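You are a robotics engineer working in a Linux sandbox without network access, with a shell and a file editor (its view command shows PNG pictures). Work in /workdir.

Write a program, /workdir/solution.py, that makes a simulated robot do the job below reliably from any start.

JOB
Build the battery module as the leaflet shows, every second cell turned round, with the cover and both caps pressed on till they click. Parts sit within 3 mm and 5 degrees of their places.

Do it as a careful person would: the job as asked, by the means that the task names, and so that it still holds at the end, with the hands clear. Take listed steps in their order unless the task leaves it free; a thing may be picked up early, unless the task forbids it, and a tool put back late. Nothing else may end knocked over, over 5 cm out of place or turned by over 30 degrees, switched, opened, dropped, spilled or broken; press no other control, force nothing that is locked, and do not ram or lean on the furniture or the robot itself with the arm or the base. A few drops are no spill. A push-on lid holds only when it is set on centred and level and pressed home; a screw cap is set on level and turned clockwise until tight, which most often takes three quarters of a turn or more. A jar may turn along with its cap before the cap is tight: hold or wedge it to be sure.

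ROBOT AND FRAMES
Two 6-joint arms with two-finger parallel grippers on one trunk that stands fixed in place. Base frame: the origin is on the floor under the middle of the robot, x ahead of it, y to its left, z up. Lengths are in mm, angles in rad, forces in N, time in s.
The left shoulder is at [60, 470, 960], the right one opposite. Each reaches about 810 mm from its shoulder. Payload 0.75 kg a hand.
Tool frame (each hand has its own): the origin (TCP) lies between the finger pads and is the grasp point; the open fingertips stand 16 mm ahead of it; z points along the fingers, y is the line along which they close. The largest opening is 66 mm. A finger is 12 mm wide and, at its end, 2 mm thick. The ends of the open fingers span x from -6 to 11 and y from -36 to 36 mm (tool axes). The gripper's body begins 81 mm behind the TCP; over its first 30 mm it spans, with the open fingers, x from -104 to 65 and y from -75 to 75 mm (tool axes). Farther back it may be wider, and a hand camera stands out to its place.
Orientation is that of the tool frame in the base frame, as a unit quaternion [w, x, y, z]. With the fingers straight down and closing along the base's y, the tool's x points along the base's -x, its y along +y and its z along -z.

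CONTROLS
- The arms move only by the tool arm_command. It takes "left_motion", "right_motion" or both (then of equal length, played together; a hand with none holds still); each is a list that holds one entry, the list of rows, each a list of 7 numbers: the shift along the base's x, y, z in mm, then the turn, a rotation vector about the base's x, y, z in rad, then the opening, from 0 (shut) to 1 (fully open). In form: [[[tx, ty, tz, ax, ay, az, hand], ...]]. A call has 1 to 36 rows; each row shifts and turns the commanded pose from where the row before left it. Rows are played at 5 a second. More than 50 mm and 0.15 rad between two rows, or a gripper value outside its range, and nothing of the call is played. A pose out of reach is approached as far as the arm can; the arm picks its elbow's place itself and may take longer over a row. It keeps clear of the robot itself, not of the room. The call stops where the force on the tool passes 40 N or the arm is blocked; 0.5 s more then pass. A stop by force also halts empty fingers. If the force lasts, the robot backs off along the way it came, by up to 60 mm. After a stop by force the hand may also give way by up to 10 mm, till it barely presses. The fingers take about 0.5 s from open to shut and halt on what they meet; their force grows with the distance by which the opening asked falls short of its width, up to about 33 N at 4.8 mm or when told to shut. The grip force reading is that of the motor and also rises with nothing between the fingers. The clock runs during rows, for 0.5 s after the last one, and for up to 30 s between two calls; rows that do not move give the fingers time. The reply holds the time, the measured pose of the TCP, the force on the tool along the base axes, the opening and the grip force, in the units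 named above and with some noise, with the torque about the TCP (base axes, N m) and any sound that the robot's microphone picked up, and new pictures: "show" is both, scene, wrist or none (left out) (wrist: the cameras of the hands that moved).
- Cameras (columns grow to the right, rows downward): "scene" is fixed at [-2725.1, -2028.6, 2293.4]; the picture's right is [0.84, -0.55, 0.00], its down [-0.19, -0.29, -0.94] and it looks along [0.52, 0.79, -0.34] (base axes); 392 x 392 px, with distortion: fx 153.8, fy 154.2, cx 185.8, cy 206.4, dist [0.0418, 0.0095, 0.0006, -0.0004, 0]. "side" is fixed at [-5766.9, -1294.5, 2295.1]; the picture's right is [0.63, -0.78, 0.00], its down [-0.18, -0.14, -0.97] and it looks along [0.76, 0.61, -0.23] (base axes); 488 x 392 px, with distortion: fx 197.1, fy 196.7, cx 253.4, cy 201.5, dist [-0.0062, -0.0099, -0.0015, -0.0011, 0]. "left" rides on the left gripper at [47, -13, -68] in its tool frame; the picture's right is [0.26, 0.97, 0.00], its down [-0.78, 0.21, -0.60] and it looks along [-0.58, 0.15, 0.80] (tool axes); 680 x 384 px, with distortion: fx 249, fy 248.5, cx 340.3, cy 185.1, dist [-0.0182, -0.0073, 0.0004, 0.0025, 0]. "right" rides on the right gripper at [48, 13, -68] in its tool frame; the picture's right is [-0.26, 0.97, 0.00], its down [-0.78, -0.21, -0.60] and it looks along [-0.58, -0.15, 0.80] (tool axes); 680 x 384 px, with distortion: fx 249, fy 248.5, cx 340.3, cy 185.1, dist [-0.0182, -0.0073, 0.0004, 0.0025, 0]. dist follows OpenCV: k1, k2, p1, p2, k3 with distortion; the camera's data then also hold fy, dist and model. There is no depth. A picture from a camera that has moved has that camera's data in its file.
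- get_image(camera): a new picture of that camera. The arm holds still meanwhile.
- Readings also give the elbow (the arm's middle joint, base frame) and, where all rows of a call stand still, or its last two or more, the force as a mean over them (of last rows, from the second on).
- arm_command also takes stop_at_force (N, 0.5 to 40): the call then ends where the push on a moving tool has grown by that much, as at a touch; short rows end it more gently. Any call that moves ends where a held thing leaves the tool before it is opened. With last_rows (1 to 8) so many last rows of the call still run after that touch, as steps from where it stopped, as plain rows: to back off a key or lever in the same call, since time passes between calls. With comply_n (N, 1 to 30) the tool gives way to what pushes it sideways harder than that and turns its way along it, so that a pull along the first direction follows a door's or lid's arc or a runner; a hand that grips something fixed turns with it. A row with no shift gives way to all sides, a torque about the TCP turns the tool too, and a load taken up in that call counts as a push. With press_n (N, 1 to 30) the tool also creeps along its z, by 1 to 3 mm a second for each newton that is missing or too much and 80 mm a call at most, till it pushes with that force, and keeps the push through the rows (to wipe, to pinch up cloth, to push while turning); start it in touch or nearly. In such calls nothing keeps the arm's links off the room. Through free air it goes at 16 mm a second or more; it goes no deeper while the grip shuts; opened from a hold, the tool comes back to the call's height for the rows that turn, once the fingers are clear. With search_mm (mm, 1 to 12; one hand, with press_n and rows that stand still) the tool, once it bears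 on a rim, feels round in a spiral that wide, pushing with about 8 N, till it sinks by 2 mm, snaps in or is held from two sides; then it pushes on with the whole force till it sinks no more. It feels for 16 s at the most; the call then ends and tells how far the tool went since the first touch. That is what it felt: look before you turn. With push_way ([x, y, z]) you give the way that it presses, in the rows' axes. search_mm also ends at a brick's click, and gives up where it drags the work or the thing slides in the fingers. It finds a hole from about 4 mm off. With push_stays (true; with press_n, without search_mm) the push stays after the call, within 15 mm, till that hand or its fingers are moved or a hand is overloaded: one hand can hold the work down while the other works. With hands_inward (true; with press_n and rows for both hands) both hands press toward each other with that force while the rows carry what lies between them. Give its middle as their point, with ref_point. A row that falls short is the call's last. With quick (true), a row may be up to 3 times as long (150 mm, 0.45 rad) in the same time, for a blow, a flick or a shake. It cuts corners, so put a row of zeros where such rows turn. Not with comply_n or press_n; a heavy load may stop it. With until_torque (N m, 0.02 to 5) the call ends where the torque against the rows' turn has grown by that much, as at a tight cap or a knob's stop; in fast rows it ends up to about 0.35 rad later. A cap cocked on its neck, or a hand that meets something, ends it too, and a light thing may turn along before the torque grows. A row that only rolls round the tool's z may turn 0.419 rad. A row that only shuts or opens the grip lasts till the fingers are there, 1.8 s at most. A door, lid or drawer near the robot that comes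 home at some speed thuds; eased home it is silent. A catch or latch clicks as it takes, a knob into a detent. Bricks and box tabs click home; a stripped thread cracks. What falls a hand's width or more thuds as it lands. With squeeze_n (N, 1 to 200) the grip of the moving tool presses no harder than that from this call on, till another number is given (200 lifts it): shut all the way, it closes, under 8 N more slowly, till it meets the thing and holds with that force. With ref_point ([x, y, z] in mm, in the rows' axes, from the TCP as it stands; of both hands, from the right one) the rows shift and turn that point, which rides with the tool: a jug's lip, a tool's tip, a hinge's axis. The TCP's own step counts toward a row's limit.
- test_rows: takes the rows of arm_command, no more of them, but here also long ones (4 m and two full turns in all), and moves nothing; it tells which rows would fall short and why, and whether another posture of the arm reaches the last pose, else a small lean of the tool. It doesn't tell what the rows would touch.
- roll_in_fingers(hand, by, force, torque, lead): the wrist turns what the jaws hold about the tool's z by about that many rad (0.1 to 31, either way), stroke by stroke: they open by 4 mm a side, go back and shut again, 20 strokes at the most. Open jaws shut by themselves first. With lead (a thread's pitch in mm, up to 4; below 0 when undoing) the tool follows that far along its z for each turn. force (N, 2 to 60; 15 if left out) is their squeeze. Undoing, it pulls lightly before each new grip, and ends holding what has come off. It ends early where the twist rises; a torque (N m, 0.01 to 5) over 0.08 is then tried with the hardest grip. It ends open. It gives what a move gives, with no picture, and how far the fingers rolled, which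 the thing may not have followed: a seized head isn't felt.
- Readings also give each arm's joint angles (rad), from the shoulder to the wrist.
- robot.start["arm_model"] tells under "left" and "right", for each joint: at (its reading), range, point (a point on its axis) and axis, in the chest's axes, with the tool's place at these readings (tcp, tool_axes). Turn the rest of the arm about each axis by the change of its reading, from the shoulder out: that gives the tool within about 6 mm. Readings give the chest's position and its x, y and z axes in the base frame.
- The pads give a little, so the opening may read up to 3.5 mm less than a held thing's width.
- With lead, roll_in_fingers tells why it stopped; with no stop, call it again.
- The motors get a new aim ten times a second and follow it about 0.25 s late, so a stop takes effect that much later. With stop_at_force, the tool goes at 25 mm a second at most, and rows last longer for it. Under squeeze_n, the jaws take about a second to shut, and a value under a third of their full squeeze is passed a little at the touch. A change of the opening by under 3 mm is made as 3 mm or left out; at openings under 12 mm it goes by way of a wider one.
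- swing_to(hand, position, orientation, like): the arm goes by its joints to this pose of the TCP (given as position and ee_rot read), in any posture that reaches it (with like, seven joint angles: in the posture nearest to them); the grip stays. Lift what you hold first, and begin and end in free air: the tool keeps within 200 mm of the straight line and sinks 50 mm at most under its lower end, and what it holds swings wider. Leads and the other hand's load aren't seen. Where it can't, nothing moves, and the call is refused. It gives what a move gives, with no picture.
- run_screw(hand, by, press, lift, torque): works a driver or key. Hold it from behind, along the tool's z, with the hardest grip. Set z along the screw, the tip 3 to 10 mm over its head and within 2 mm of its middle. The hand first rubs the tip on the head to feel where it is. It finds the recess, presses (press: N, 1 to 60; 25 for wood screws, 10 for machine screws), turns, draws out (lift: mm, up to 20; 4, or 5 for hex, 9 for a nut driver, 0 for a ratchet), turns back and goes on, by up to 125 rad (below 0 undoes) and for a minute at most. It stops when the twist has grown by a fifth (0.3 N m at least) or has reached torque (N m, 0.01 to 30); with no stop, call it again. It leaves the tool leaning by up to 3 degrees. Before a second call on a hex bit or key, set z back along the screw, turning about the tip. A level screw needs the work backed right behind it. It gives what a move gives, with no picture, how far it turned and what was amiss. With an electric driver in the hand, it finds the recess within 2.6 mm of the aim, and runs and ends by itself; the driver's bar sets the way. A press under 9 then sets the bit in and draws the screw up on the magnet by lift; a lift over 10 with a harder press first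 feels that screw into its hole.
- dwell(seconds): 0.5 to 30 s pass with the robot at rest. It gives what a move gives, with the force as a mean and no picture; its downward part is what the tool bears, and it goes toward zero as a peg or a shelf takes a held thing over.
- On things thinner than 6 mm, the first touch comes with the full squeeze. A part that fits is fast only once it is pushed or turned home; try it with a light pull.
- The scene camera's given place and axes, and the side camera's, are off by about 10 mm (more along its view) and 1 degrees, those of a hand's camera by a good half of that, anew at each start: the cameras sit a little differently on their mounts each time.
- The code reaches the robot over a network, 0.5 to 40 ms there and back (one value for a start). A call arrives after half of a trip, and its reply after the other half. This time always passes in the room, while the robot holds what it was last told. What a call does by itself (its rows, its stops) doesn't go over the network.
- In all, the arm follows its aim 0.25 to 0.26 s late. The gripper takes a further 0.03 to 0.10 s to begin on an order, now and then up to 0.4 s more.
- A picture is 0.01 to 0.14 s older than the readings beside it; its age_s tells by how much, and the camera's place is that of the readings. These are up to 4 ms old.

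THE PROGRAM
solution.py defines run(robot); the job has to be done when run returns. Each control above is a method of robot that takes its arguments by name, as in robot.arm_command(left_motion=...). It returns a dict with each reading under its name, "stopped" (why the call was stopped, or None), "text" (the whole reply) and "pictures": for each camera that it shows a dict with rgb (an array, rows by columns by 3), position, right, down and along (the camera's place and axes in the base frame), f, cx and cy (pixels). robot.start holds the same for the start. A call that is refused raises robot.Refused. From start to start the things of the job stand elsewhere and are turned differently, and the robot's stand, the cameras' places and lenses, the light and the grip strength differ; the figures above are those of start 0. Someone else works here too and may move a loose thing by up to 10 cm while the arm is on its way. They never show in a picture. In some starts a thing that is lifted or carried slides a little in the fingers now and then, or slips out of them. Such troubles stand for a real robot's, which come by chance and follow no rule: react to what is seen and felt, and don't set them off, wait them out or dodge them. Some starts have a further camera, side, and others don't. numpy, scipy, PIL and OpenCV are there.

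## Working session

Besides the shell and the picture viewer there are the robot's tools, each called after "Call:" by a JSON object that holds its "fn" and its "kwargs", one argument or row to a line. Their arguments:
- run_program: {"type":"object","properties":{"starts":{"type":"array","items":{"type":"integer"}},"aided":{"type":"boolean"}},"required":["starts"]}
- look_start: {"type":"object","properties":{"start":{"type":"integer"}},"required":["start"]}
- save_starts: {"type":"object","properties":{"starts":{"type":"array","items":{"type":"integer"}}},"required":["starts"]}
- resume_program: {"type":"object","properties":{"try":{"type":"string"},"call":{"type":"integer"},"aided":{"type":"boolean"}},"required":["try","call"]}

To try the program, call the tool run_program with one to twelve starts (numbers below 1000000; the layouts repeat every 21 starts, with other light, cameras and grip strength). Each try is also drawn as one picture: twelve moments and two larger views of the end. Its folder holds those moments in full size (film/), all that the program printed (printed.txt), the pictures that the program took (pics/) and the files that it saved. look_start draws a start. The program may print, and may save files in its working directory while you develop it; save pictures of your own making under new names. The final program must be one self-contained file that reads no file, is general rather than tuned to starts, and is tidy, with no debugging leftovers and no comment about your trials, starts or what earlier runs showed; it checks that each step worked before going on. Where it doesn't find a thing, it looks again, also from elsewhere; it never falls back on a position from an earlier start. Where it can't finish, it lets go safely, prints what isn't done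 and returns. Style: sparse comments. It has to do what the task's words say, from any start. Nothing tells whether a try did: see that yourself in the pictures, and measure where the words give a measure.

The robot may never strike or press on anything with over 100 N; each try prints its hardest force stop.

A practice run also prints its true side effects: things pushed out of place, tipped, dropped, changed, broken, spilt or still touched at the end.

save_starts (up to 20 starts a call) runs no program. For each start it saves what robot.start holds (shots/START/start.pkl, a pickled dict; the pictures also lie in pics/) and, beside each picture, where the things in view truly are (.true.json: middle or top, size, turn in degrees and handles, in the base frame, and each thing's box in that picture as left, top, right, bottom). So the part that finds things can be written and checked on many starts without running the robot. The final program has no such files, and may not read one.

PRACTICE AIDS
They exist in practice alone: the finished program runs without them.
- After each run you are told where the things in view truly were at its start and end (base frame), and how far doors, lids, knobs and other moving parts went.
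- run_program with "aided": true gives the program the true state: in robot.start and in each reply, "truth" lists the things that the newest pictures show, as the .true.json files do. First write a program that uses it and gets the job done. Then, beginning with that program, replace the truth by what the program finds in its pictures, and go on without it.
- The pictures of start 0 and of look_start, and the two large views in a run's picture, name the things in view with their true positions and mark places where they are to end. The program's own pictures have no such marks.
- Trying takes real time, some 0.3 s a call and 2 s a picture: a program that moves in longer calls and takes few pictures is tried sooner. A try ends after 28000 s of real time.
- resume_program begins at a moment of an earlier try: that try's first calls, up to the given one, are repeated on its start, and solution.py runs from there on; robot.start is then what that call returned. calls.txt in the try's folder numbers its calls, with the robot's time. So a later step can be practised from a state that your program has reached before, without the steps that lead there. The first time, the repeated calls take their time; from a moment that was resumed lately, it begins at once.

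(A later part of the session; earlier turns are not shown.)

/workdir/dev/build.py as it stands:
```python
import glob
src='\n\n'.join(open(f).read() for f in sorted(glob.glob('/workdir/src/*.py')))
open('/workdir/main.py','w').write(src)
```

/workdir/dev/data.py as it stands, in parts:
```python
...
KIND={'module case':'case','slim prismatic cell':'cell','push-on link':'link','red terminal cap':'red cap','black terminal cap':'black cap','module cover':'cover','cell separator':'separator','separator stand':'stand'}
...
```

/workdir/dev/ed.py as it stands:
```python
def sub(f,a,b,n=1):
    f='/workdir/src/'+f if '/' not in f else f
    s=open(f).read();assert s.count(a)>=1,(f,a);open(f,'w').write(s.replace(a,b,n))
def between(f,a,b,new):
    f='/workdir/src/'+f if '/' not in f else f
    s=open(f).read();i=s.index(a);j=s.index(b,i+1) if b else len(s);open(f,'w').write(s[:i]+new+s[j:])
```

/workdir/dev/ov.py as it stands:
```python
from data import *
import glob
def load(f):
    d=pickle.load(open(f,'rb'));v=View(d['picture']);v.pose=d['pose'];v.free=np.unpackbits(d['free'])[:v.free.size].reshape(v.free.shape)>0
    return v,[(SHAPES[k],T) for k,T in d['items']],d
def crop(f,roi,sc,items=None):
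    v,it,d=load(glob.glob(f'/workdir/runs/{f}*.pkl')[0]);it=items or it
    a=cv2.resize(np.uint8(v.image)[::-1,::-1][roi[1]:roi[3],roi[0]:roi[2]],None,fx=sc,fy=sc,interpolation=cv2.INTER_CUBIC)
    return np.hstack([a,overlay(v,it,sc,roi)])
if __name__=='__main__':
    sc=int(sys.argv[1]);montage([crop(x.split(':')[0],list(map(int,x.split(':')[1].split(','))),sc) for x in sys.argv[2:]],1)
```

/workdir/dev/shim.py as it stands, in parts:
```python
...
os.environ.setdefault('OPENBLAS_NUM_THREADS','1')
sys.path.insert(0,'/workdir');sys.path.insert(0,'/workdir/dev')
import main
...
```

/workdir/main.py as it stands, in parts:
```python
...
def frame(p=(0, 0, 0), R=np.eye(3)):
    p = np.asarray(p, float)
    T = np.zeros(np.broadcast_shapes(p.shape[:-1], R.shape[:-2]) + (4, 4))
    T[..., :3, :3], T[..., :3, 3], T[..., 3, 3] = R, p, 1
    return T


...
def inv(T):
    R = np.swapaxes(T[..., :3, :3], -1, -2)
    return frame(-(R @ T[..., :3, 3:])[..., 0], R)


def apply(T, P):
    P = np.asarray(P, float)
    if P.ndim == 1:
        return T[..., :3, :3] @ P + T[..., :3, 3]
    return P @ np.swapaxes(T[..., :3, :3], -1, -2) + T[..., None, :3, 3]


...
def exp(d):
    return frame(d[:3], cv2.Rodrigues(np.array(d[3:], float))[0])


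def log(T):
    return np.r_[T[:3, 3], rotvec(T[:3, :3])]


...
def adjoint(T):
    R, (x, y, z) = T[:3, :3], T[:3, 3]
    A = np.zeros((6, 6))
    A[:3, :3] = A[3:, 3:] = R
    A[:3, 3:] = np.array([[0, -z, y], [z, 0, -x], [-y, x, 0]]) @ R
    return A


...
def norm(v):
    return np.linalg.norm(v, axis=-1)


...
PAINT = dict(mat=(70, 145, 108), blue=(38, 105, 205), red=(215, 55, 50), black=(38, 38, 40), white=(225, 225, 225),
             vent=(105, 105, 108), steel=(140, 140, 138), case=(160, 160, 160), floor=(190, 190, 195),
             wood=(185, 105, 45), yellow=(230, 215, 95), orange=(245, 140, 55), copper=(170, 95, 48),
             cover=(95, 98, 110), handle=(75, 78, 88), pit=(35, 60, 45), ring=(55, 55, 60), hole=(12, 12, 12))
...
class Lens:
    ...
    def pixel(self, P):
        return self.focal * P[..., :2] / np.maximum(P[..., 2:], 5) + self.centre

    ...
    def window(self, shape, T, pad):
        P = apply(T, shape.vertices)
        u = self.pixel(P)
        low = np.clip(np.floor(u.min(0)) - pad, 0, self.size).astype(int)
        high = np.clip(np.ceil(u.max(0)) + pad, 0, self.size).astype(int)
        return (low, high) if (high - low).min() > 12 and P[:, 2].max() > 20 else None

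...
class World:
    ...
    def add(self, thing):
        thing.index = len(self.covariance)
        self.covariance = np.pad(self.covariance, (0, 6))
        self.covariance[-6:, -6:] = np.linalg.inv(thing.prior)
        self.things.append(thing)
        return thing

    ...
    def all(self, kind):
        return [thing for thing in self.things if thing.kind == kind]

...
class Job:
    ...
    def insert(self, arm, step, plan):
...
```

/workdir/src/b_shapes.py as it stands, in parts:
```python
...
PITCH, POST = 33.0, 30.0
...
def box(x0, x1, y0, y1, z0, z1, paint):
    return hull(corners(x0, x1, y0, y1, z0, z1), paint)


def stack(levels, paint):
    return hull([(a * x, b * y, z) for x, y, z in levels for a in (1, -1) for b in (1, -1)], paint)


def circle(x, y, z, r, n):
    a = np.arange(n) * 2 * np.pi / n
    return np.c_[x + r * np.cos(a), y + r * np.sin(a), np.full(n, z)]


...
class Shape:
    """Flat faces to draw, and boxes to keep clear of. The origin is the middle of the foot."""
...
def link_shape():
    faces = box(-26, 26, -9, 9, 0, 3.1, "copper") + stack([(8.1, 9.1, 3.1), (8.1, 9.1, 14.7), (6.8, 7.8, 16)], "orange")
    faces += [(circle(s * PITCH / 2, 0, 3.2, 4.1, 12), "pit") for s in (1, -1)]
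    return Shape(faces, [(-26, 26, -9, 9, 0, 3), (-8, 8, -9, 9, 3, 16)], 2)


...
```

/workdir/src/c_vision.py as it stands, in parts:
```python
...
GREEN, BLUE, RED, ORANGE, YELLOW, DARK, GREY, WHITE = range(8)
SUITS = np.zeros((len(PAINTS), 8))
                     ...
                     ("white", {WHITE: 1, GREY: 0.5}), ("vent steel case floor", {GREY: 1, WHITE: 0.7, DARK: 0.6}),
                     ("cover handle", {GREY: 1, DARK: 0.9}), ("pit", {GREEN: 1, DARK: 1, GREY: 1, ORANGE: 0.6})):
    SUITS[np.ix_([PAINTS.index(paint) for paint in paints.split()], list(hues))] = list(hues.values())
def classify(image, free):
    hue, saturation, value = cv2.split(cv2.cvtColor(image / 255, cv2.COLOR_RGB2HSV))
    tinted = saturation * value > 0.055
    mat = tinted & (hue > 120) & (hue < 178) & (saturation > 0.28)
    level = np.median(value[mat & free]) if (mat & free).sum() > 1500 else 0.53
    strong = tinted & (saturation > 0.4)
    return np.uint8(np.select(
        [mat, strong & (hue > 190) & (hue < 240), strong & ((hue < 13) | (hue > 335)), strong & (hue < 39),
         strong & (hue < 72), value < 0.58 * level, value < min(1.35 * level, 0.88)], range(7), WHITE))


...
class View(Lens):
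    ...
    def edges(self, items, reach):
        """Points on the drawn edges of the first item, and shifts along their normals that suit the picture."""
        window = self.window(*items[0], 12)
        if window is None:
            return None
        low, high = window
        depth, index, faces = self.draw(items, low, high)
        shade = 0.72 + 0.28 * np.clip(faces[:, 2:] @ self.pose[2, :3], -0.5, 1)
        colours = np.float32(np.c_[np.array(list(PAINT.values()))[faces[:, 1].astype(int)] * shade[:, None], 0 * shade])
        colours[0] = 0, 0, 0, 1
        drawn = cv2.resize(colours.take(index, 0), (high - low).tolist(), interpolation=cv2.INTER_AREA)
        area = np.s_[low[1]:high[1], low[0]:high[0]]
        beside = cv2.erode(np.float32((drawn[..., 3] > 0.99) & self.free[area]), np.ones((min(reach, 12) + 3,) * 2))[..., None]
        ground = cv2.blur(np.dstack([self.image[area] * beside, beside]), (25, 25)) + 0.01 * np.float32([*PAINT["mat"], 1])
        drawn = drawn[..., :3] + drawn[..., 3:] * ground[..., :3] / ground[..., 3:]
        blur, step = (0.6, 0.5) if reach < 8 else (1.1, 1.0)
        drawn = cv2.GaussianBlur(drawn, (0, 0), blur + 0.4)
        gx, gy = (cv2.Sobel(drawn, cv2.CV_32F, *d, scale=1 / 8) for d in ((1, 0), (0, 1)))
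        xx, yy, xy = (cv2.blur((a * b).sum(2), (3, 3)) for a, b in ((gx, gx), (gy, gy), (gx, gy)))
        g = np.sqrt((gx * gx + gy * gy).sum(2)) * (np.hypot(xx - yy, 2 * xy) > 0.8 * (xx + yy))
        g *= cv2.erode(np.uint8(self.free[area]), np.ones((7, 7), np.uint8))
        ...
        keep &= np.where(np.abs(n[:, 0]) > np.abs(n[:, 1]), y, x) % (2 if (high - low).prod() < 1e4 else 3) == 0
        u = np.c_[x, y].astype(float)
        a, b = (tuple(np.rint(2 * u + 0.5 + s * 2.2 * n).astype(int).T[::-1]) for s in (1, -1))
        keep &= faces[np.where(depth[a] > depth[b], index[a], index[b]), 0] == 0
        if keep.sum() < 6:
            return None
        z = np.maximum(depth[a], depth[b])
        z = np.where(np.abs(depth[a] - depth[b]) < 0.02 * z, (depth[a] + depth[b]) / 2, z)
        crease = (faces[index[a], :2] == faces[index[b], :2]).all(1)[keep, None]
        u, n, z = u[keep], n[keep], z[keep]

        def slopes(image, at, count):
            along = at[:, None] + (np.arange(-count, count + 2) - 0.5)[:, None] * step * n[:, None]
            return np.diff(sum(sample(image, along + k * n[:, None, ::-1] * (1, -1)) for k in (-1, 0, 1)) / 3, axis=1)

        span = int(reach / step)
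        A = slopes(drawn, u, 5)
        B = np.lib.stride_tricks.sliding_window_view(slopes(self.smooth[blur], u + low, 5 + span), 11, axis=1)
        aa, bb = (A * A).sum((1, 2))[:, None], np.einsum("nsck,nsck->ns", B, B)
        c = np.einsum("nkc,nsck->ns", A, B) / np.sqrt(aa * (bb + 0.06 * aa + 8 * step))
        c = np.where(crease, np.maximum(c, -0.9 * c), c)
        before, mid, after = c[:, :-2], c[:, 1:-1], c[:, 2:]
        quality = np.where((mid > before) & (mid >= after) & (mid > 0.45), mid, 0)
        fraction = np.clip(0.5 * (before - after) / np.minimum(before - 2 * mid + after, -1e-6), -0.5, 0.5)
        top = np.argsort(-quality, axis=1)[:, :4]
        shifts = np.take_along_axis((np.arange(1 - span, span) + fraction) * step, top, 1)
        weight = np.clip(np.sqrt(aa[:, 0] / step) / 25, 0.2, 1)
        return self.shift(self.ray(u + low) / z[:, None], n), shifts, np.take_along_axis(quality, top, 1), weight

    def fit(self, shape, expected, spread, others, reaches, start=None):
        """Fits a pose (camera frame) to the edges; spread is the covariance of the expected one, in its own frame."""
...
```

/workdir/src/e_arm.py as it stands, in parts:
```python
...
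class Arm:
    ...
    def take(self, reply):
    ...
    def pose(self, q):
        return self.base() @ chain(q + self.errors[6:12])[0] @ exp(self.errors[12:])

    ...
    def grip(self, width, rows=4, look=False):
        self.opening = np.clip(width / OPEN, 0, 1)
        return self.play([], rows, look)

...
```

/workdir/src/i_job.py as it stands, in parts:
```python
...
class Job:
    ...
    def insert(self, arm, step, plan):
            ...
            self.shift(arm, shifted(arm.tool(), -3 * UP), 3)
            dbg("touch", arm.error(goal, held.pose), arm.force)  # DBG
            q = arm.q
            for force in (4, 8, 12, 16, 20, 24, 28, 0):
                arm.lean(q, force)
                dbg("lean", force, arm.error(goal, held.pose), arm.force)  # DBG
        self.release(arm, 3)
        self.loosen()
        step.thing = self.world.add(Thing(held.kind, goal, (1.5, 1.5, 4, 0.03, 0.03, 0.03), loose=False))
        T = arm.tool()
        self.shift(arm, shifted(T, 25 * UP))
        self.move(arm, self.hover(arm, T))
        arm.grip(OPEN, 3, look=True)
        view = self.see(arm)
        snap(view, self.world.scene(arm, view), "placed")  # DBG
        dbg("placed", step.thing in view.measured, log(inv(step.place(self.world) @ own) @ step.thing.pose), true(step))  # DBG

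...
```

View /tmp/m.png

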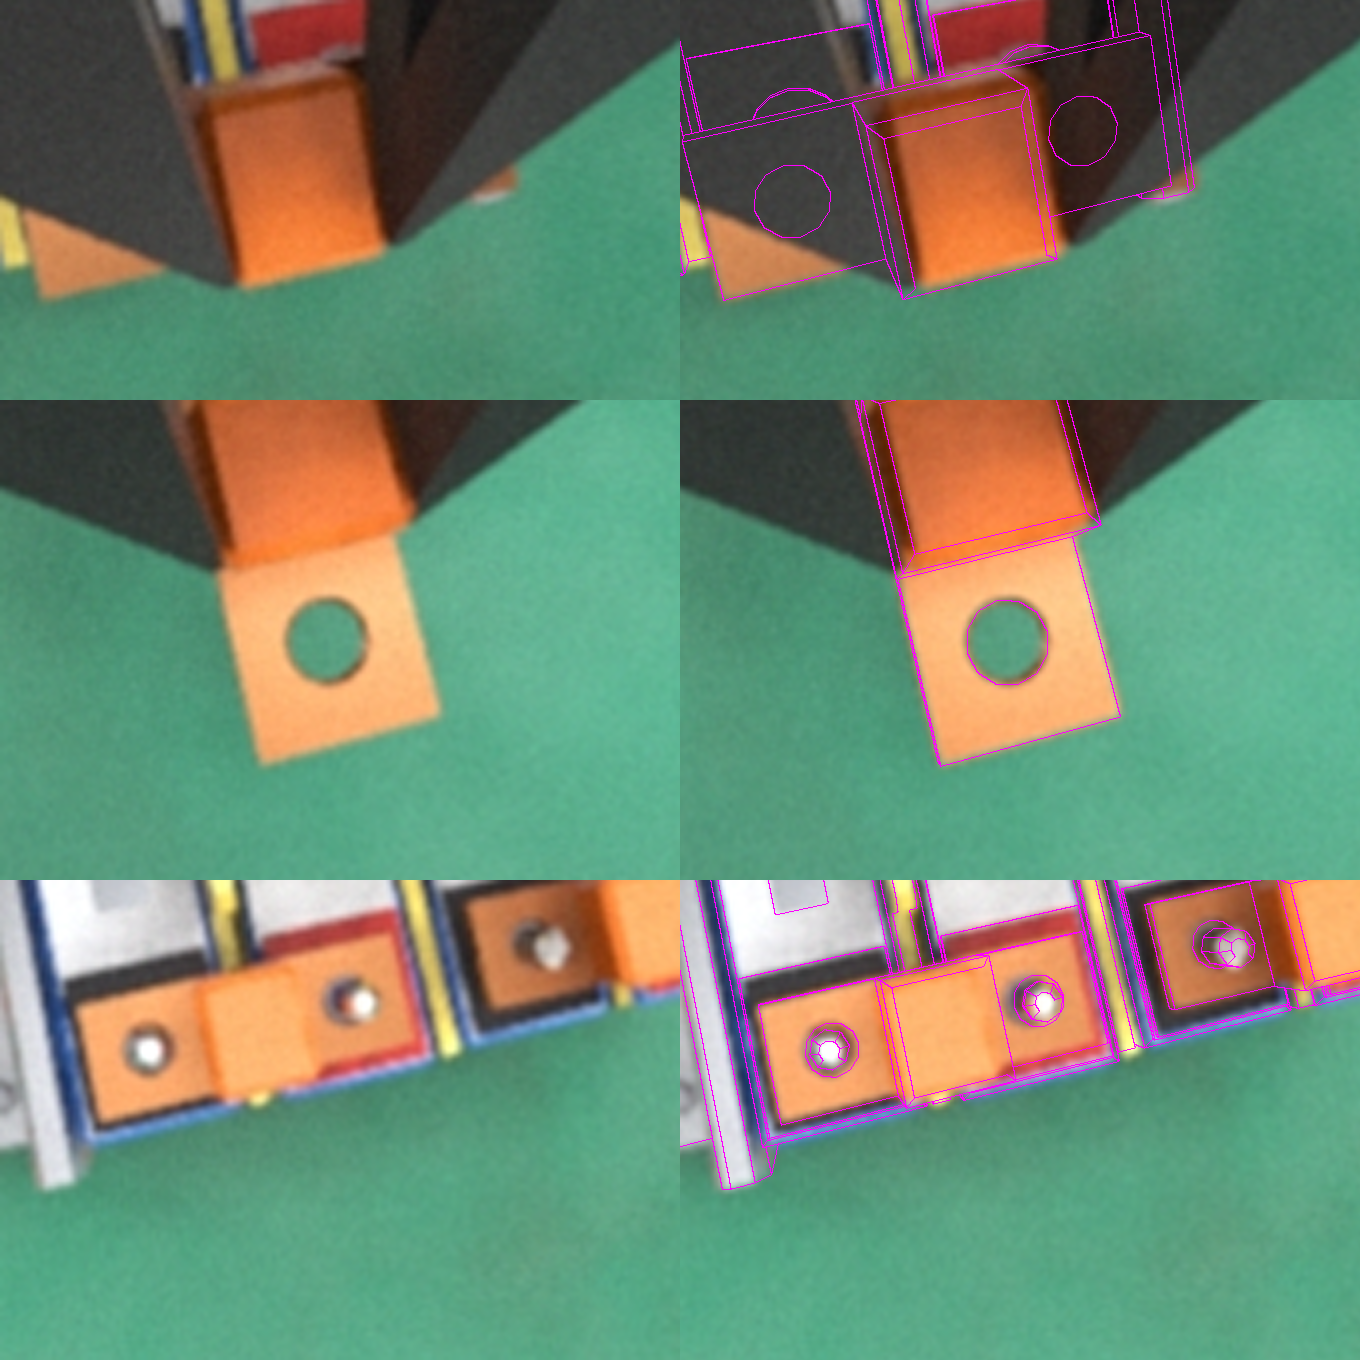

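```bash
cd /workdir; cat > dev/t_grip.py <<'EOF'
from ov import *
import collections
rng=np.random.default_rng(0);res=collections.defaultdict(list)
for run in sorted(glob.glob('/workdir/runs/0*_start*/')):
    if int(run.split('/')[-2][:3])<15 or (len(sys.argv)>1 and int(run.split('/')[-2][:3])<int(sys.argv[1])): continue
    seq=[];seqs=[]
    for l in open(run+'log.txt'):
        w=l.split()
        if len(w)>1 and w[1]=='width': seq=[];seqs.append(seq)
        if len(w)>1 and w[1]=='grip' and int(w[0]) not in seq: seq.append(int(w[0]))
    for seq in seqs:
        if not seq: continue
        data=[load(f'{run}ov/{n:04d}_grip.pkl') for n in seq];v,it,d=data[0];kind=d['items'][0][0];S=it[0][0]
        side='left' if d['picture']['right'] and 0 else None
        mount=frame((48,0,-68),np.array([[0,1,0],[-.8,0,-.6],[-.6,0,.8]]).T)
        # pad frame: approximate from the part's own axes
        ref=v.fit(S,it[0][1],np.diag([.7,.5,.7,.01,.02,.01])**2,it[1:],(5,3))
        if not ref: continue
        top=frame((0,0,S.high[2]*.85));A=adjoint(top)
        for n,(v,it,d) in zip(seq,data):
            C=A@np.diag([2,2,2,.04,.04,.02])**2@A.T
            T0=ref.pose@top@exp(rng.normal(size=6)*[1.2,1.2,1.2,.02,.02,.01])@inv(top)
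            f=v.fit(S,T0,C,it[1:],(24,12,6,3,3));g=v.fit(S,ref.pose,np.diag([.2,.2,.2,.004,.004,.004])**2,it[1:],(3,))
            if f and g:
                e=log(inv(ref.pose)@f.pose);res[kind].append((norm(e[:2]),abs(e[2]),np.degrees(norm(e[3:])),f.match,g.match))
                if os.environ.get('V') and (norm(e[:3])>2 or g.match<.55): print(run[14:],n,kind,e[:3],np.degrees(e[3:]),'%.2f %.2f'%(f.match,g.match),f.hits,g.hits)
for k,r in res.items(): r=np.array(r);print(k,len(r),'median',np.median(r,0),'p90',np.percentile(r[:,:3],90,0),'min',r[:,3:].min(0))
EOF
cd dev; python3 t_grip.py; cd ..; cp src/c_vision.py /tmp/c_old.py; python3 - <<'EOF'
import sys;sys.path.insert(0,'/workdir/dev')
from ed import *
between('c_vision.py','        shade = 0.72','        beside = cv2.erode','''        area, paints = np.s_[low[1]:high[1], low[0]:high[0]], faces[:, 1].astype(int)
        shade = 0.72 + 0.28 * np.clip(faces[:, 2:] @ self.pose[2, :3], -0.5, 1)
        face = index[::2, ::2]
        pure = cv2.morphologyEx(face, cv2.MORPH_GRADIENT, np.ones((3, 3))) == 0
        pure &= self.free[area] & (SUITS[paints[face], self.hues[area]] > 0.45)
        colours = 3 * np.c_[np.array(list(PAINT.values()))[paints] * shade[:, None], np.ones(len(faces))]
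        np.add.at(colours, face[pure], np.c_[self.image[area][pure], np.ones(pure.sum())])
        colours = np.float32(colours / colours[:, 3:] - (0, 0, 0, 1))
        colours[0] = 0, 0, 0, 1
        drawn = cv2.resize(colours.take(index, 0), (high - low).tolist(), interpolation=cv2.INTER_AREA)
''')
sub('c_vision.py','''    strong = tinted & (saturation > 0.4)
''','''    strong = tinted & (saturation > np.where(value > 0.85, 0.28, 0.4))
''')
sub('c_vision.py','''("pit", {GREEN: 1, DARK: 1, GREY: 1, ORANGE: 0.6})''','''("pit", dict.fromkeys(range(8), 0.8))''')
EOF
python3 dev/build.py; cd dev;  V=1 python3 t_grip.py
```

```text
Traceback (most recent call last):
  File "/workdir/dev/t_grip.py", line 14, in <module>
    side='left' if d['picture']['right'] and 0 else None
                   ~~~~~~~~~~~~^^^^^^^^^
ValueError: The truth value of an array with more than one element is ambiguous. Use a.any() or a.all()
Traceback (most recent call last):
  File "/workdir/dev/t_grip.py", line 14, in <module>
    side='left' if d['picture']['right'] and 0 else None
                   ~~~~~~~~~~~~^^^^^^^^^
ValueError: The truth value of an array with more than one element is ambiguous. Use a.any() or a.all()
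```

```bash
cd /workdir; sed -i "/side='left'/d;/mount=frame/d;/pad frame/d" dev/t_grip.py; cp src/c_vision.py /tmp/c_new.py; cp /tmp/c_old.py src/c_vision.py; python3 dev/build.py; (cd dev; python3 t_grip.py); cp /tmp/c_new.py src/c_vision.py; python3 dev/build.py; cd dev;  V=1 python3 t_grip.py; python3 t_survey.py 4 8 9 10 14 19
```

```text
cell 34 median [0.48 0.03 0.28 0.86 0.86] p90 [1.19 0.21 0.57] min [0.63 0.48]
separator 13 median [0.84 0.41 0.59 0.94 0.91] p90 [3.35 0.89 2.4 ] min [0.72 0.62]
link 17 median [0.6  1.68 1.47 0.81 0.77] p90 [1.98 4.2  4.28] min [0.35 0.36]
016_start8/ 204 separator [ 2.38 -0.64  0.26] [-0.33 -0.67 -0.44] 0.79 0.75 91 92
016_start8/ 231 separator [ 3.52 -1.87  1.09] [-1.35 -2.23 -0.12] 1.00 0.96 66 72
017_start8/ 308 link [ 0.81 -0.09 -1.9 ] [-0.22 -0.46 -0.42] 0.83 0.82 44 51
018_start8/ 318 link [-0.09 -0.06 -0.43] [-1.11  2.09 -0.12] 0.48 0.52 72 87
cell 34 median [0.45 0.03 0.26 0.9  0.89] p90 [1.34 0.19 0.74] min [0.74 0.58]
separator 13 median [0.52 0.29 0.48 0.99 0.96] p90 [2.28 0.64 1.06] min [0.79 0.75]
link 17 median [0.27 0.43 1.09 0.93 0.92] p90 [0.91 1.42 1.91] min [0.48 0.52]
4 found 15 miss [] extra [] maxerr 1.7 rms 0.65 yaw 0.5 minseen 2.4 past 0 6.8s
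8 found 15 miss [] extra [] maxerr 1.5 rms 0.60 yaw 0.4 minseen 1.6 past 1 6.6s
9 found 15 miss [] extra [] maxerr 2.0 rms 0.69 yaw 0.6 minseen 0.8 past 0 6.0s
10 found 15 miss [] extra [] maxerr 1.3 rms 0.48 yaw 1.0 minseen 1.5 past 0 6.4s
14 found 15 miss [] extra [] maxerr 1.9 rms 0.71 yaw 0.5 minseen 1.6 past 0 5.3s
19 found 14 miss [('black cap', array([688., 250.]))] extra [] maxerr 2.2 rms 0.74 yaw 0.4 minseen 2.2 past 2 6.7s
```

```bash
cd /workdir; python3 - <<'EOF'
import sys;sys.path.insert(0,'/workdir/dev')
from ed import *
sub('c_vision.py','''        crease = (faces[index[a], :2] == faces[index[b], :2]).all(1)[keep, None]
''','')
sub('c_vision.py','''        c = np.where(crease, np.maximum(c, -0.9 * c), c)
''','')
EOF
python3 dev/build.py; cd dev;  V=1 python3 t_grip.py; python3 t_survey.py 4 8 9 10 14 19; cat > /tmp/t4.py <<'EOF'
import sys;sys.path.insert(0,'/workdir/dev')
from ov import *
v,it,d=load('/workdir/runs/018_start8/ov/0318_grip.pkl')
J,s,q,w=v.edges(it,3)
print(np.round(np.c_[s[:,0],q[:,0],w][::3].T,2))
EOF
python3 /tmp/t4.py
```

```text
016_start8/ 204 separator [ 2.49 -0.67  0.24] [-0.34 -0.74 -0.45] 0.80 0.74 90 91
016_start8/ 231 separator [ 3.48 -1.89  1.03] [-1.36 -2.21 -0.13] 1.00 0.96 67 72
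017_start8/ 308 link [ 0.81 -0.09 -1.9 ] [-0.22 -0.46 -0.42] 0.83 0.82 44 51
018_start8/ 318 link [-0.07 -0.1  -0.46] [-1.54  1.18 -0.06] 0.49 0.52 69 87
cell 34 median [0.45 0.03 0.25 0.89 0.89] p90 [1.36 0.2  0.75] min [0.78 0.58]
separator 13 median [0.59 0.28 0.51 0.99 0.96] p90 [2.36 0.75 1.06] min [0.8  0.74]
link 17 median [0.27 0.46 1.02 0.93 0.92] p90 [0.82 1.42 1.81] min [0.49 0.52]
4 found 15 miss [] extra [] maxerr 1.9 rms 0.72 yaw 0.5 minseen 2.4 past 0 7.2s
8 found 15 miss [] extra [] maxerr 1.5 rms 0.61 yaw 0.4 minseen 1.6 past 1 6.6s
9 found 15 miss [] extra [] maxerr 2.0 rms 0.70 yaw 0.6 minseen 0.8 past 0 5.7s
10 found 15 miss [] extra [] maxerr 1.2 rms 0.48 yaw 1.0 minseen 1.5 past 0 6.0s
14 found 15 miss [] extra [] maxerr 1.9 rms 0.71 yaw 0.5 minseen 1.6 past 0 5.1s
19 found 14 miss [('black cap', array([688., 250.]))] extra [] maxerr 2.2 rms 0.74 yaw 0.4 minseen 2.2 past 2 6.8s
[[-0.   -0.06 -0.1  -0.   -0.03 -0.02  0.1  -0.62  0.15 -0.42  0.33 -0.74  0.12 -0.49  1.64 -0.67  0.23  0.02  0.15 -0.03 -0.02 -0.82  1.06 -0.8   1.33 -2.75  1.36 -2.75 -2.75  2.6  -2.75 -2.75
  -2.54  2.68 -2.25 -2.75 -2.25  0.44  0.49 -2.25 -2.75 -2.37 -2.75 -2.75 -2.75 -2.25 -2.75 -2.25 -2.25 -2.25 -2.25 -2.25]
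 [ 0.85  0.85  0.84  0.83  0.82  0.81  0.78  0.77  0.84  0.78  0.6   0.7   0.84  0.78  0.74  0.66  0.84  0.65  0.85  0.77  0.71  0.69  0.61  0.74  0.53  0.    0.6   0.    0.    0.59  0.    0.
   0.53  0.65  0.    0.    0.    0.52  0.48  0.    0.    0.    0.    0.    0.    0.    0.    0.    0.    0.    0.    0.  ]
 [ 1.    1.    1.    1.    1.    1.    1.    1.    1.    1.    1.    1.    1.    1.    1.    1.    1.    1.    1.    1.    1.    1.    1.    1.    1.    0.96  1.    0.83  0.86  0.92  1.    0.95
   1.    0.98  1.    1.    1.    1.    1.    1.    1.    1.    1.    1.    1.    1.    1.    1.    1.    1.    1.    1.  ]]
```

```bash
cd /workdir; cat > /tmp/t4.py <<'EOF'
import sys;sys.path.insert(0,'/workdir/dev')
from ov import *
v,it,d=load('/workdir/runs/018_start8/ov/0318_grip.pkl')
u=v.pixel(apply(it[0][1],np.array([(22,0,3),(-22,0,3),(22,6,3),(-22,6,3)])))
for x,y in np.rint(u).astype(int): print(x,y,v.image[y,x],v.hues[y,x],v.free[y,x],cv2.cvtColor(v.smooth[.6]/255,cv2.COLOR_RGB2HSV)[y,x])
EOF
python3 /tmp/t4.py
```

```text
351 214 [82. 48. 30.] 3 True [21.06  0.64  0.32]
324 109 [255.   185.29 122.95] 3 True [28.39  0.52  1.  ]
364 212 [74.02 43.03 25.05] 3 True [22.43  0.66  0.29]
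339 105 [253.14 173.43 109.18] 3 True [26.79  0.56  1.  ]
```

```bash
cd /workdir; cat > /tmp/t4.py <<'EOF'
import sys;sys.path.insert(0,'/workdir/dev')
from ov import *
import main
v,it,d=load('/workdir/runs/018_start8/ov/0318_grip.pkl')
got=[];g=cv2.GaussianBlur
def spy(a,*k): got.append(a);return g(a,*k)
cv2.GaussianBlur=spy
J,s,q,w=v.edges(it,3);low,high=v.window(*it[0],12)
a=np.hstack([got[0],v.image[low[1]:high[1],low[0]:high[0]]])
Image.fromarray(cv2.resize(np.uint8(a),None,fx=4,fy=4,interpolation=cv2.INTER_NEAREST)).save('/tmp/m.png')
EOF
python3 /tmp/t4.py
```

```text
(no output)
```

View /tmp/m.png

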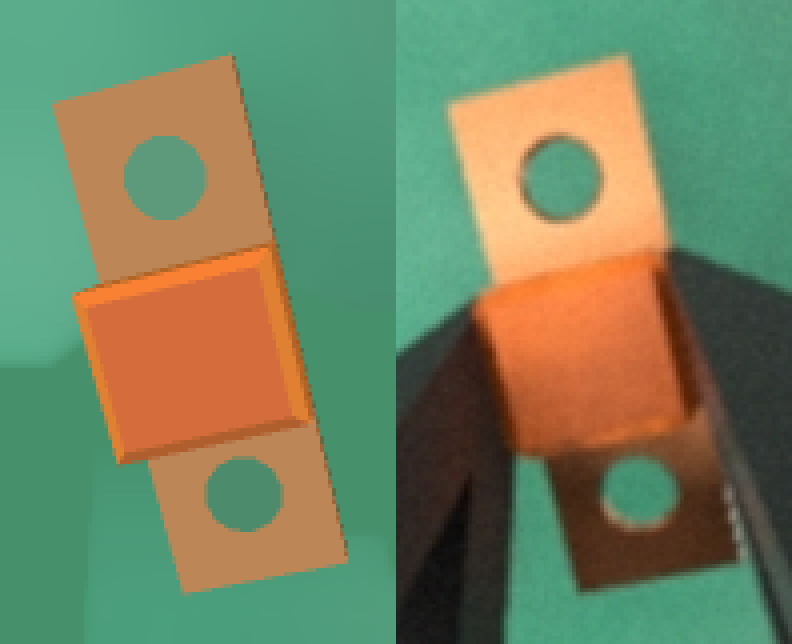

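```bash
cd /workdir; python3 - <<'EOF'
import sys;sys.path.insert(0,'/workdir/dev')
from ed import *
between('b_shapes.py','''    faces = box(-26, 26, -9, 9, 0, 3.1, "copper")''','    return Shape(faces, [(-26','''    faces = stack([(8.1, 9.1, 3.1), (8.1, 9.1, 14.7), (6.8, 7.8, 16)], "orange")
    for s in (1, -1):
        faces += box(0, s * 26, -9, 9, 0, 3.1, "copper") + [(circle(s * PITCH / 2, 0, 3.2, 4.1, 12), "pit")]
''')
sub('i_job.py','(1.5, 1.5, 4, 0.03, 0.03, 0.03), loose=False','(1, 1, 1.2, 0.02, 0.02, 0.02), loose=False')
EOF
python3 dev/build.py; grep -n "== link 2-3" runs/018_start8/log.txt
```

```text
38:311 == link 2-3 t=777 cpu=14
```

Call:
{"fn": "resume_program", "kwargs": {
  "try": "018_start8",
  "call": 311,
  "aided": true
}}

```text
start 8: the program ran to its end; ended at 974 s after 87 calls; force stops 0; side effects: pm cover is still touched; picture: runs/019_start8/film.png
truly, at the start (base frame, mm): slim prismatic cell middle [412.0, -11.0, 795.0], turned -15.0 degrees; slim prismatic cell middle [575.0, 108.0, 795.0], turned 70.0 degrees; slim prismatic cell middle [629.0, 236.0, 795.0], turned -98.0 degrees; slim prismatic cell middle [627.0, 345.0, 795.0], turned -74.0 degrees; cell separator middle [570.0, -245.0, 792.0], turned -96.0 degrees; push-on link middle [322.0, -140.0, 748.0], turned -84.0 degrees; cell separator middle [564.0, -305.0, 792.0], turned -96.0 degrees; push-on link middle [534.0, -512.0, 748.0], turned -28.0 degrees; cell separator middle [557.0, -365.0, 792.0], turned -96.0 degrees; push-on link middle [378.0, -391.0, 748.0], turned -12.0 degrees; module cover middle [709.0, -492.0, 765.0], turned 171.0 degrees; black terminal cap middle [440.0, 466.0, 751.0], turned 141.0 degrees; red terminal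 cap middle [401.0, 245.0, 751.0], turned 134.0 degrees; module case middle [505.0, -50.0, 798.0], turned -90.0 degrees; separator stand middle [564.0, -305.0, 755.0], turned -96.0 degrees
truly, at the end (base frame, mm): slim prismatic cell middle [506.0, -66.0, 808.0], turned -90.0 degrees; slim prismatic cell middle [505.0, -100.0, 808.0], turned 90.0 degrees; slim prismatic cell middle [505.0, -33.0, 808.0], turned 90.0 degrees; slim prismatic cell middle [505.0, 0.0, 808.0], turned -90.0 degrees; push-on link middle [476.0, -49.0, 860.0], turned 91.0 degrees; cell separator middle [505.0, -84.0, 819.0], turned -90.0 degrees; module cover middle [510.0, -52.0, 878.0], turned -91.0 degrees; black terminal cap middle [440.0, 466.0, 751.0], turned 141.0 degrees; red terminal cap middle [401.0, 245.0, 751.0], turned 134.0 degrees; module case middle [505.0, -50.0, 798.0], turned -90.0 degrees; separator stand middle [564.0, -303.0, 755.0], turned -96.0 degrees; leaflet middle [839.0, -92.0, 873.0], turned -85.0 degrees
nd} does not go in")
main.Trouble: the cover does not go in
```

```bash
cd /workdir; cat runs/019_start8/log.txt | cut -c1-200
```

```text
311 lacking [] [array([ 748.9, -100. ,  740. ])]
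311 == link 1-2 t=777 cpu=0
311 == link 3-4 t=777 cpu=0
311 == link 2-3 t=777 cpu=0
311 pick link 2-3 right (321.1 -149.9 740.0) cost 0.9 0 0 8 30 True tilt 25 18.20
317 at pick [-0.6 0.9 -0.5 | -0.0 0.0 -0.1]
318 width 16.80 [-0.2 0.6 -0.0 | -0.1 0.1 -0.1]
319 grip 0.95 146 [0.9 -0.0 0.5 | 0.3 1.0 -0.2]
319 == link 2-3 t=800 cpu=6
319 place link 2-3 (475.7 -62.5 852.0) cost 0.6 3 True
321 == above t=811 cpu=6
321 grip 0.85 135 [-0.0 0.0 -0.0 | 0.0 -0.4 -0.0]
322 gate 12 True [0.3 0.6 15.0 | -0.1 -0.1 -0.2] 0.64 0.71 1.13 0.47 1.06 2.10 (12.6 8.5 -0.2)
323   -> 3 [-3.0 0.5 11.2 | 0.0 0.8 -0.4] (-3.9 -2.7 3.7)
324 grip 0.89 130 [-0.1 0.1 -0.0 | 0.1 -0.1 -0.0]
326 gate 12 True [-0.4 -0.2 16.1 | 0.3 -0.4 -0.1] 0.65 0.70 1.13 0.46 1.06 2.11 (-5.9 -3.4 -3.6)
327   -> 3 [0.4 0.3 1.3 | 0.3 -0.7 0.0] (1.8 1.4 -2.1)
328 end [0.3 0.2 4.6 | 0.1 -0.0 -0.2] (-4.9 -4.0 -2.8)
328 grip 0.96 118 [0.2 -0.0 -0.0 | -0.0 -0.3 -0.1]
328 == down t=826 cpu=8
332 placed True [-0.4 0.8 1.7 | -0.2 -0.2 0.8] true (1.0 0.0 0.0)
332 == link 2-3 t=832 cpu=9
332 == cover t=832 cpu=9
332 pick cover right (702.5 -508.3 739.9) cost 1.0 0 0 8 30 True tilt 30 14
341 at pick [-0.3 -0.4 0.2 | 0.3 0.2 0.0]
342 width 13.30 [0.0 -0.8 0.2 | 0.3 0.2 -0.1]
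343 grip 0.82 434 [-0.3 0.1 0.8 | -0.3 0.3 0.3]
343 == cover t=856 cpu=10
343 place cover (505.7 -62.9 838.0) cost 0.4 0 True
348 == above t=889 cpu=10
348 grip 0.81 413 [-0.0 0.0 -0.0 | 0.0 0.1 -0.1]
355 gate 12 True [0.2 0.6 15.2 | -0.5 -0.8 -0.3] 0.60 0.74 1.04 0.54 1.06 -1.10 (1.2 1.3 -1.6)
356   -> 3 [2.4 0.8 8.5 | -0.2 -0.8 -1.6] (-12.6 -8.0 -2.6)
357 slip? 0.42 0.83
357 grip 0.83 445 [-1.5 0.4 0.3 | 0.6 2.0 0.7]
364 gate 12 True [-0.1 0.2 14.1 | -1.3 -1.3 -0.0] 0.61 0.71 1.08 0.50 1.02 -1.09 (3.3 2.1 -1.7)
365   -> 3 [0.9 2.8 11.4 | -0.3 -1.5 -0.4] (-0.4 0.1 2.5)
366 grip 0.83 448 [-0.0 0.2 0.0 | 0.3 0.0 0.2]
368 gate 12 True [0.7 1.2 14.8 | -0.3 0.1 -0.2] 0.60 0.73 1.05 0.52 1.04 -1.08 (3.1 1.5 -0.9)
369   -> 3 [3.1 3.1 9.6 | 0.5 -0.0 -1.2] (9.9 5.1 4.3)
370 grip 0.82 445 [-0.0 -0.4 0.1 | -0.5 0.0 -0.1]
373 gate 12 True [0.5 -0.9 14.2 | -0.1 -0.5 0.0] 0.60 0.71 1.09 0.53 1.01 -1.11 (7.2 5.5 -1.0)
374   -> 3 [2.1 1.3 11.0 | 0.6 -0.7 -0.8] (7.1 5.1 4.4)
375 grip 0.81 439 [-0.0 -0.6 0.0 | -0.7 0.0 -0.1]
376 gate 12 True [1.7 -0.5 15.7 | -0.2 -0.1 -0.1] 0.60 0.72 1.07 0.55 1.02 -1.11 (0.6 0.7 -2.3)
377   -> 3 [4.3 1.6 9.7 | 0.4 -0.2 -1.0] (13.3 9.1 5.7)
378 grip 0.83 435 [-0.0 -0.3 0.1 | -0.4 0.0 0.0]
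382 gate 12 True [-1.0 0.2 14.6 | -0.2 -0.4 -0.1] 0.60 0.70 1.11 0.56 1.00 -1.12 (0.1 -0.9 -2.3)
383   -> 3 [1.5 2.9 11.3 | 0.7 -1.0 -0.4] (4.1 1.4 3.4)
384 grip 0.82 432 [-0.0 -0.5 0.0 | -0.7 0.0 -0.1]
392 gate 12 True [0.3 3.4 15.0 | -0.9 -0.9 -0.6] 0.61 0.71 1.09 0.55 0.99 -1.11 (0.1 -0.2 -2.0)
393   -> 3 [3.2 6.3 11.7 | 0.1 -1.3 -1.0] (7.5 4.9 2.6)
394 grip 0.84 442 [0.0 -0.1 -0.0 | -0.1 -0.0 0.1]
396 gate 12 True [0.1 -3.1 15.2 | -0.2 -0.1 -0.0] 0.59 0.70 1.12 0.58 1.00 -1.15 (-7.3 -6.1 -4.4)
397   -> 3 [3.1 -0.5 10.8 | 0.8 -0.6 -0.4] (-2.2 -1.4 1.4)
398 grip 0.82 427 [-0.0 -0.5 0.0 | -0.7 0.0 -0.1]
398 Traceback (most recent call last):
  File "solution.py", line 9, in run
    for step in job.steps[7:]: job.achieve(step)
                               ~~~~~~~~~~~^^^^^^
  File "/workdir/main.py", line 1596, in achieve
    self.unload(carrier, step)
    ~~~~~~~~~~~^^^^^^^^^^^^^^^
  File "/workdir/main.py", line 1524, in unload
    return self.insert(arm, step, plan) if plan.final else self.set_down(arm, plan.goal)
           ~~~~~~~~~~~^^^^^^^^^^^^^^^^^
  File "/workdir/main.py", line 1568, in insert
    raise Trouble(f"the {held.kind} does not go in")
main.Trouble: the cover does not go in
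```

```bash
cd /workdir/dev; cat > t_rel.py <<'EOF'
from ov import *
# relative pose of the held part to the case: estimate minus truth
for f in sorted(glob.glob(f'/workdir/runs/{sys.argv[1]}/ov/*grip.pkl')):
    v,it,d=load(f);k=d['items'][0][0]
    if len(sys.argv)>2 and k not in sys.argv[2:]: continue
    C=v.pose@[T for n,T in d['items'] if n=='case'][0];P=v.pose@d['items'][0][1];S=SHAPES[k]
    tr=[t for t in d['truth'] if KIND.get(t['name'])==k];tc=[t for t in d['truth'] if KIND.get(t['name'])=='case']
    if not tr or not tc: continue
    est=apply(inv(C)@P,S.middle);c=np.array(tc[0]['centre'])-(0,0,50);t=min(tr,key=lambda t:norm(np.array(t['centre'])-c-est))
    print(f[-13:-9],k,'est',est,'true',np.array(t['centre'])-c,'diff',est-(np.array(t['centre'])-c),t['yaw'],t['foot_top_z'],np.degrees(log(inv(C)@P)[3:]))
EOF
python3 t_rel.py 019_start8; python3 ov.py 2 019_start8/ov/0348:130,80,560,384 019_start8/ov/0366:130,80,560,384
```

```text
0319 link est [-183.72  -87.83   41.12] true [-183.  -88.   41.] diff [-0.72  0.17  0.12] -84.0 [780.0, 797.0] [-0.29  0.69 96.02]
0321 link est [-27.98  -0.27 143.56] true [-28.   0. 143.] diff [ 0.02 -0.27  0.56] 90.0 [882.0, 899.0] [ -0.34  -0.72 -90.41]
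0324 link est [-27.73   2.9  132.56] true [-28.   3. 132.] diff [ 0.27 -0.1   0.56] 90.0 [872.0, 888.0] [  0.88   0.06 -90.4 ]
0328 link est [-29.29  -0.36 116.86] true [-29.   0. 116.] diff [-0.29 -0.36  0.86] 90.0 [856.0, 872.0] [ -0.32  -0.37 -90.32]
0348 cover est [  0.99   0.27 145.5 ] true [  2.   0. 145.] diff [-1.01  0.27  0.5 ] -90.0 [867.0, 919.0] [-0.14  0.13  0.05]
0357 cover est [  2.13   0.58 131.55] true [  3.   1. 131.] diff [-0.87 -0.42  0.55] -91.0 [852.0, 906.0] [ 0.65  0.85 -0.97]
0366 cover est [  1.15   2.21 134.41] true [  2.   2. 134.] diff [-0.85  0.21  0.41] -91.0 [855.0, 909.0] [-0.04 -1.74 -0.55]
0370 cover est [  3.59   1.8  133.67] true [  5.   2. 133.] diff [-1.41 -0.2   0.67] -92.0 [855.0, 907.0] [ 0.15 -0.31 -1.59]
0375 cover est [  3.3    0.12 135.6 ] true [  4.   0. 135.] diff [-0.7   0.12  0.6 ] -91.0 [857.0, 910.0] [ 0.05 -1.22 -1.12]
0378 cover est [  5.38  -0.31 131.27] true [  6.   0. 131.] diff [-0.62 -0.31  0.27] -91.0 [853.0, 905.0] [-0.2  -0.63 -1.26]
0384 cover est [  1.54   1.16 131.52] true [  2.   1. 131.] diff [-0.46  0.16  0.52] -91.0 [852.0, 906.0] [-0.11 -1.15 -0.71]
0394 cover est [  3.72   4.93 132.53] true [  4.   5. 132.] diff [-0.28 -0.07  0.53] -91.0 [853.0, 908.0] [-0.26 -1.68 -0.91]
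0398 cover est [  4.25  -1.8  130.33] true [  5.  -2. 130.] diff [-0.75  0.2   0.33] -91.0 [852.0, 905.0] [ 0.11 -0.87 -0.37]
```

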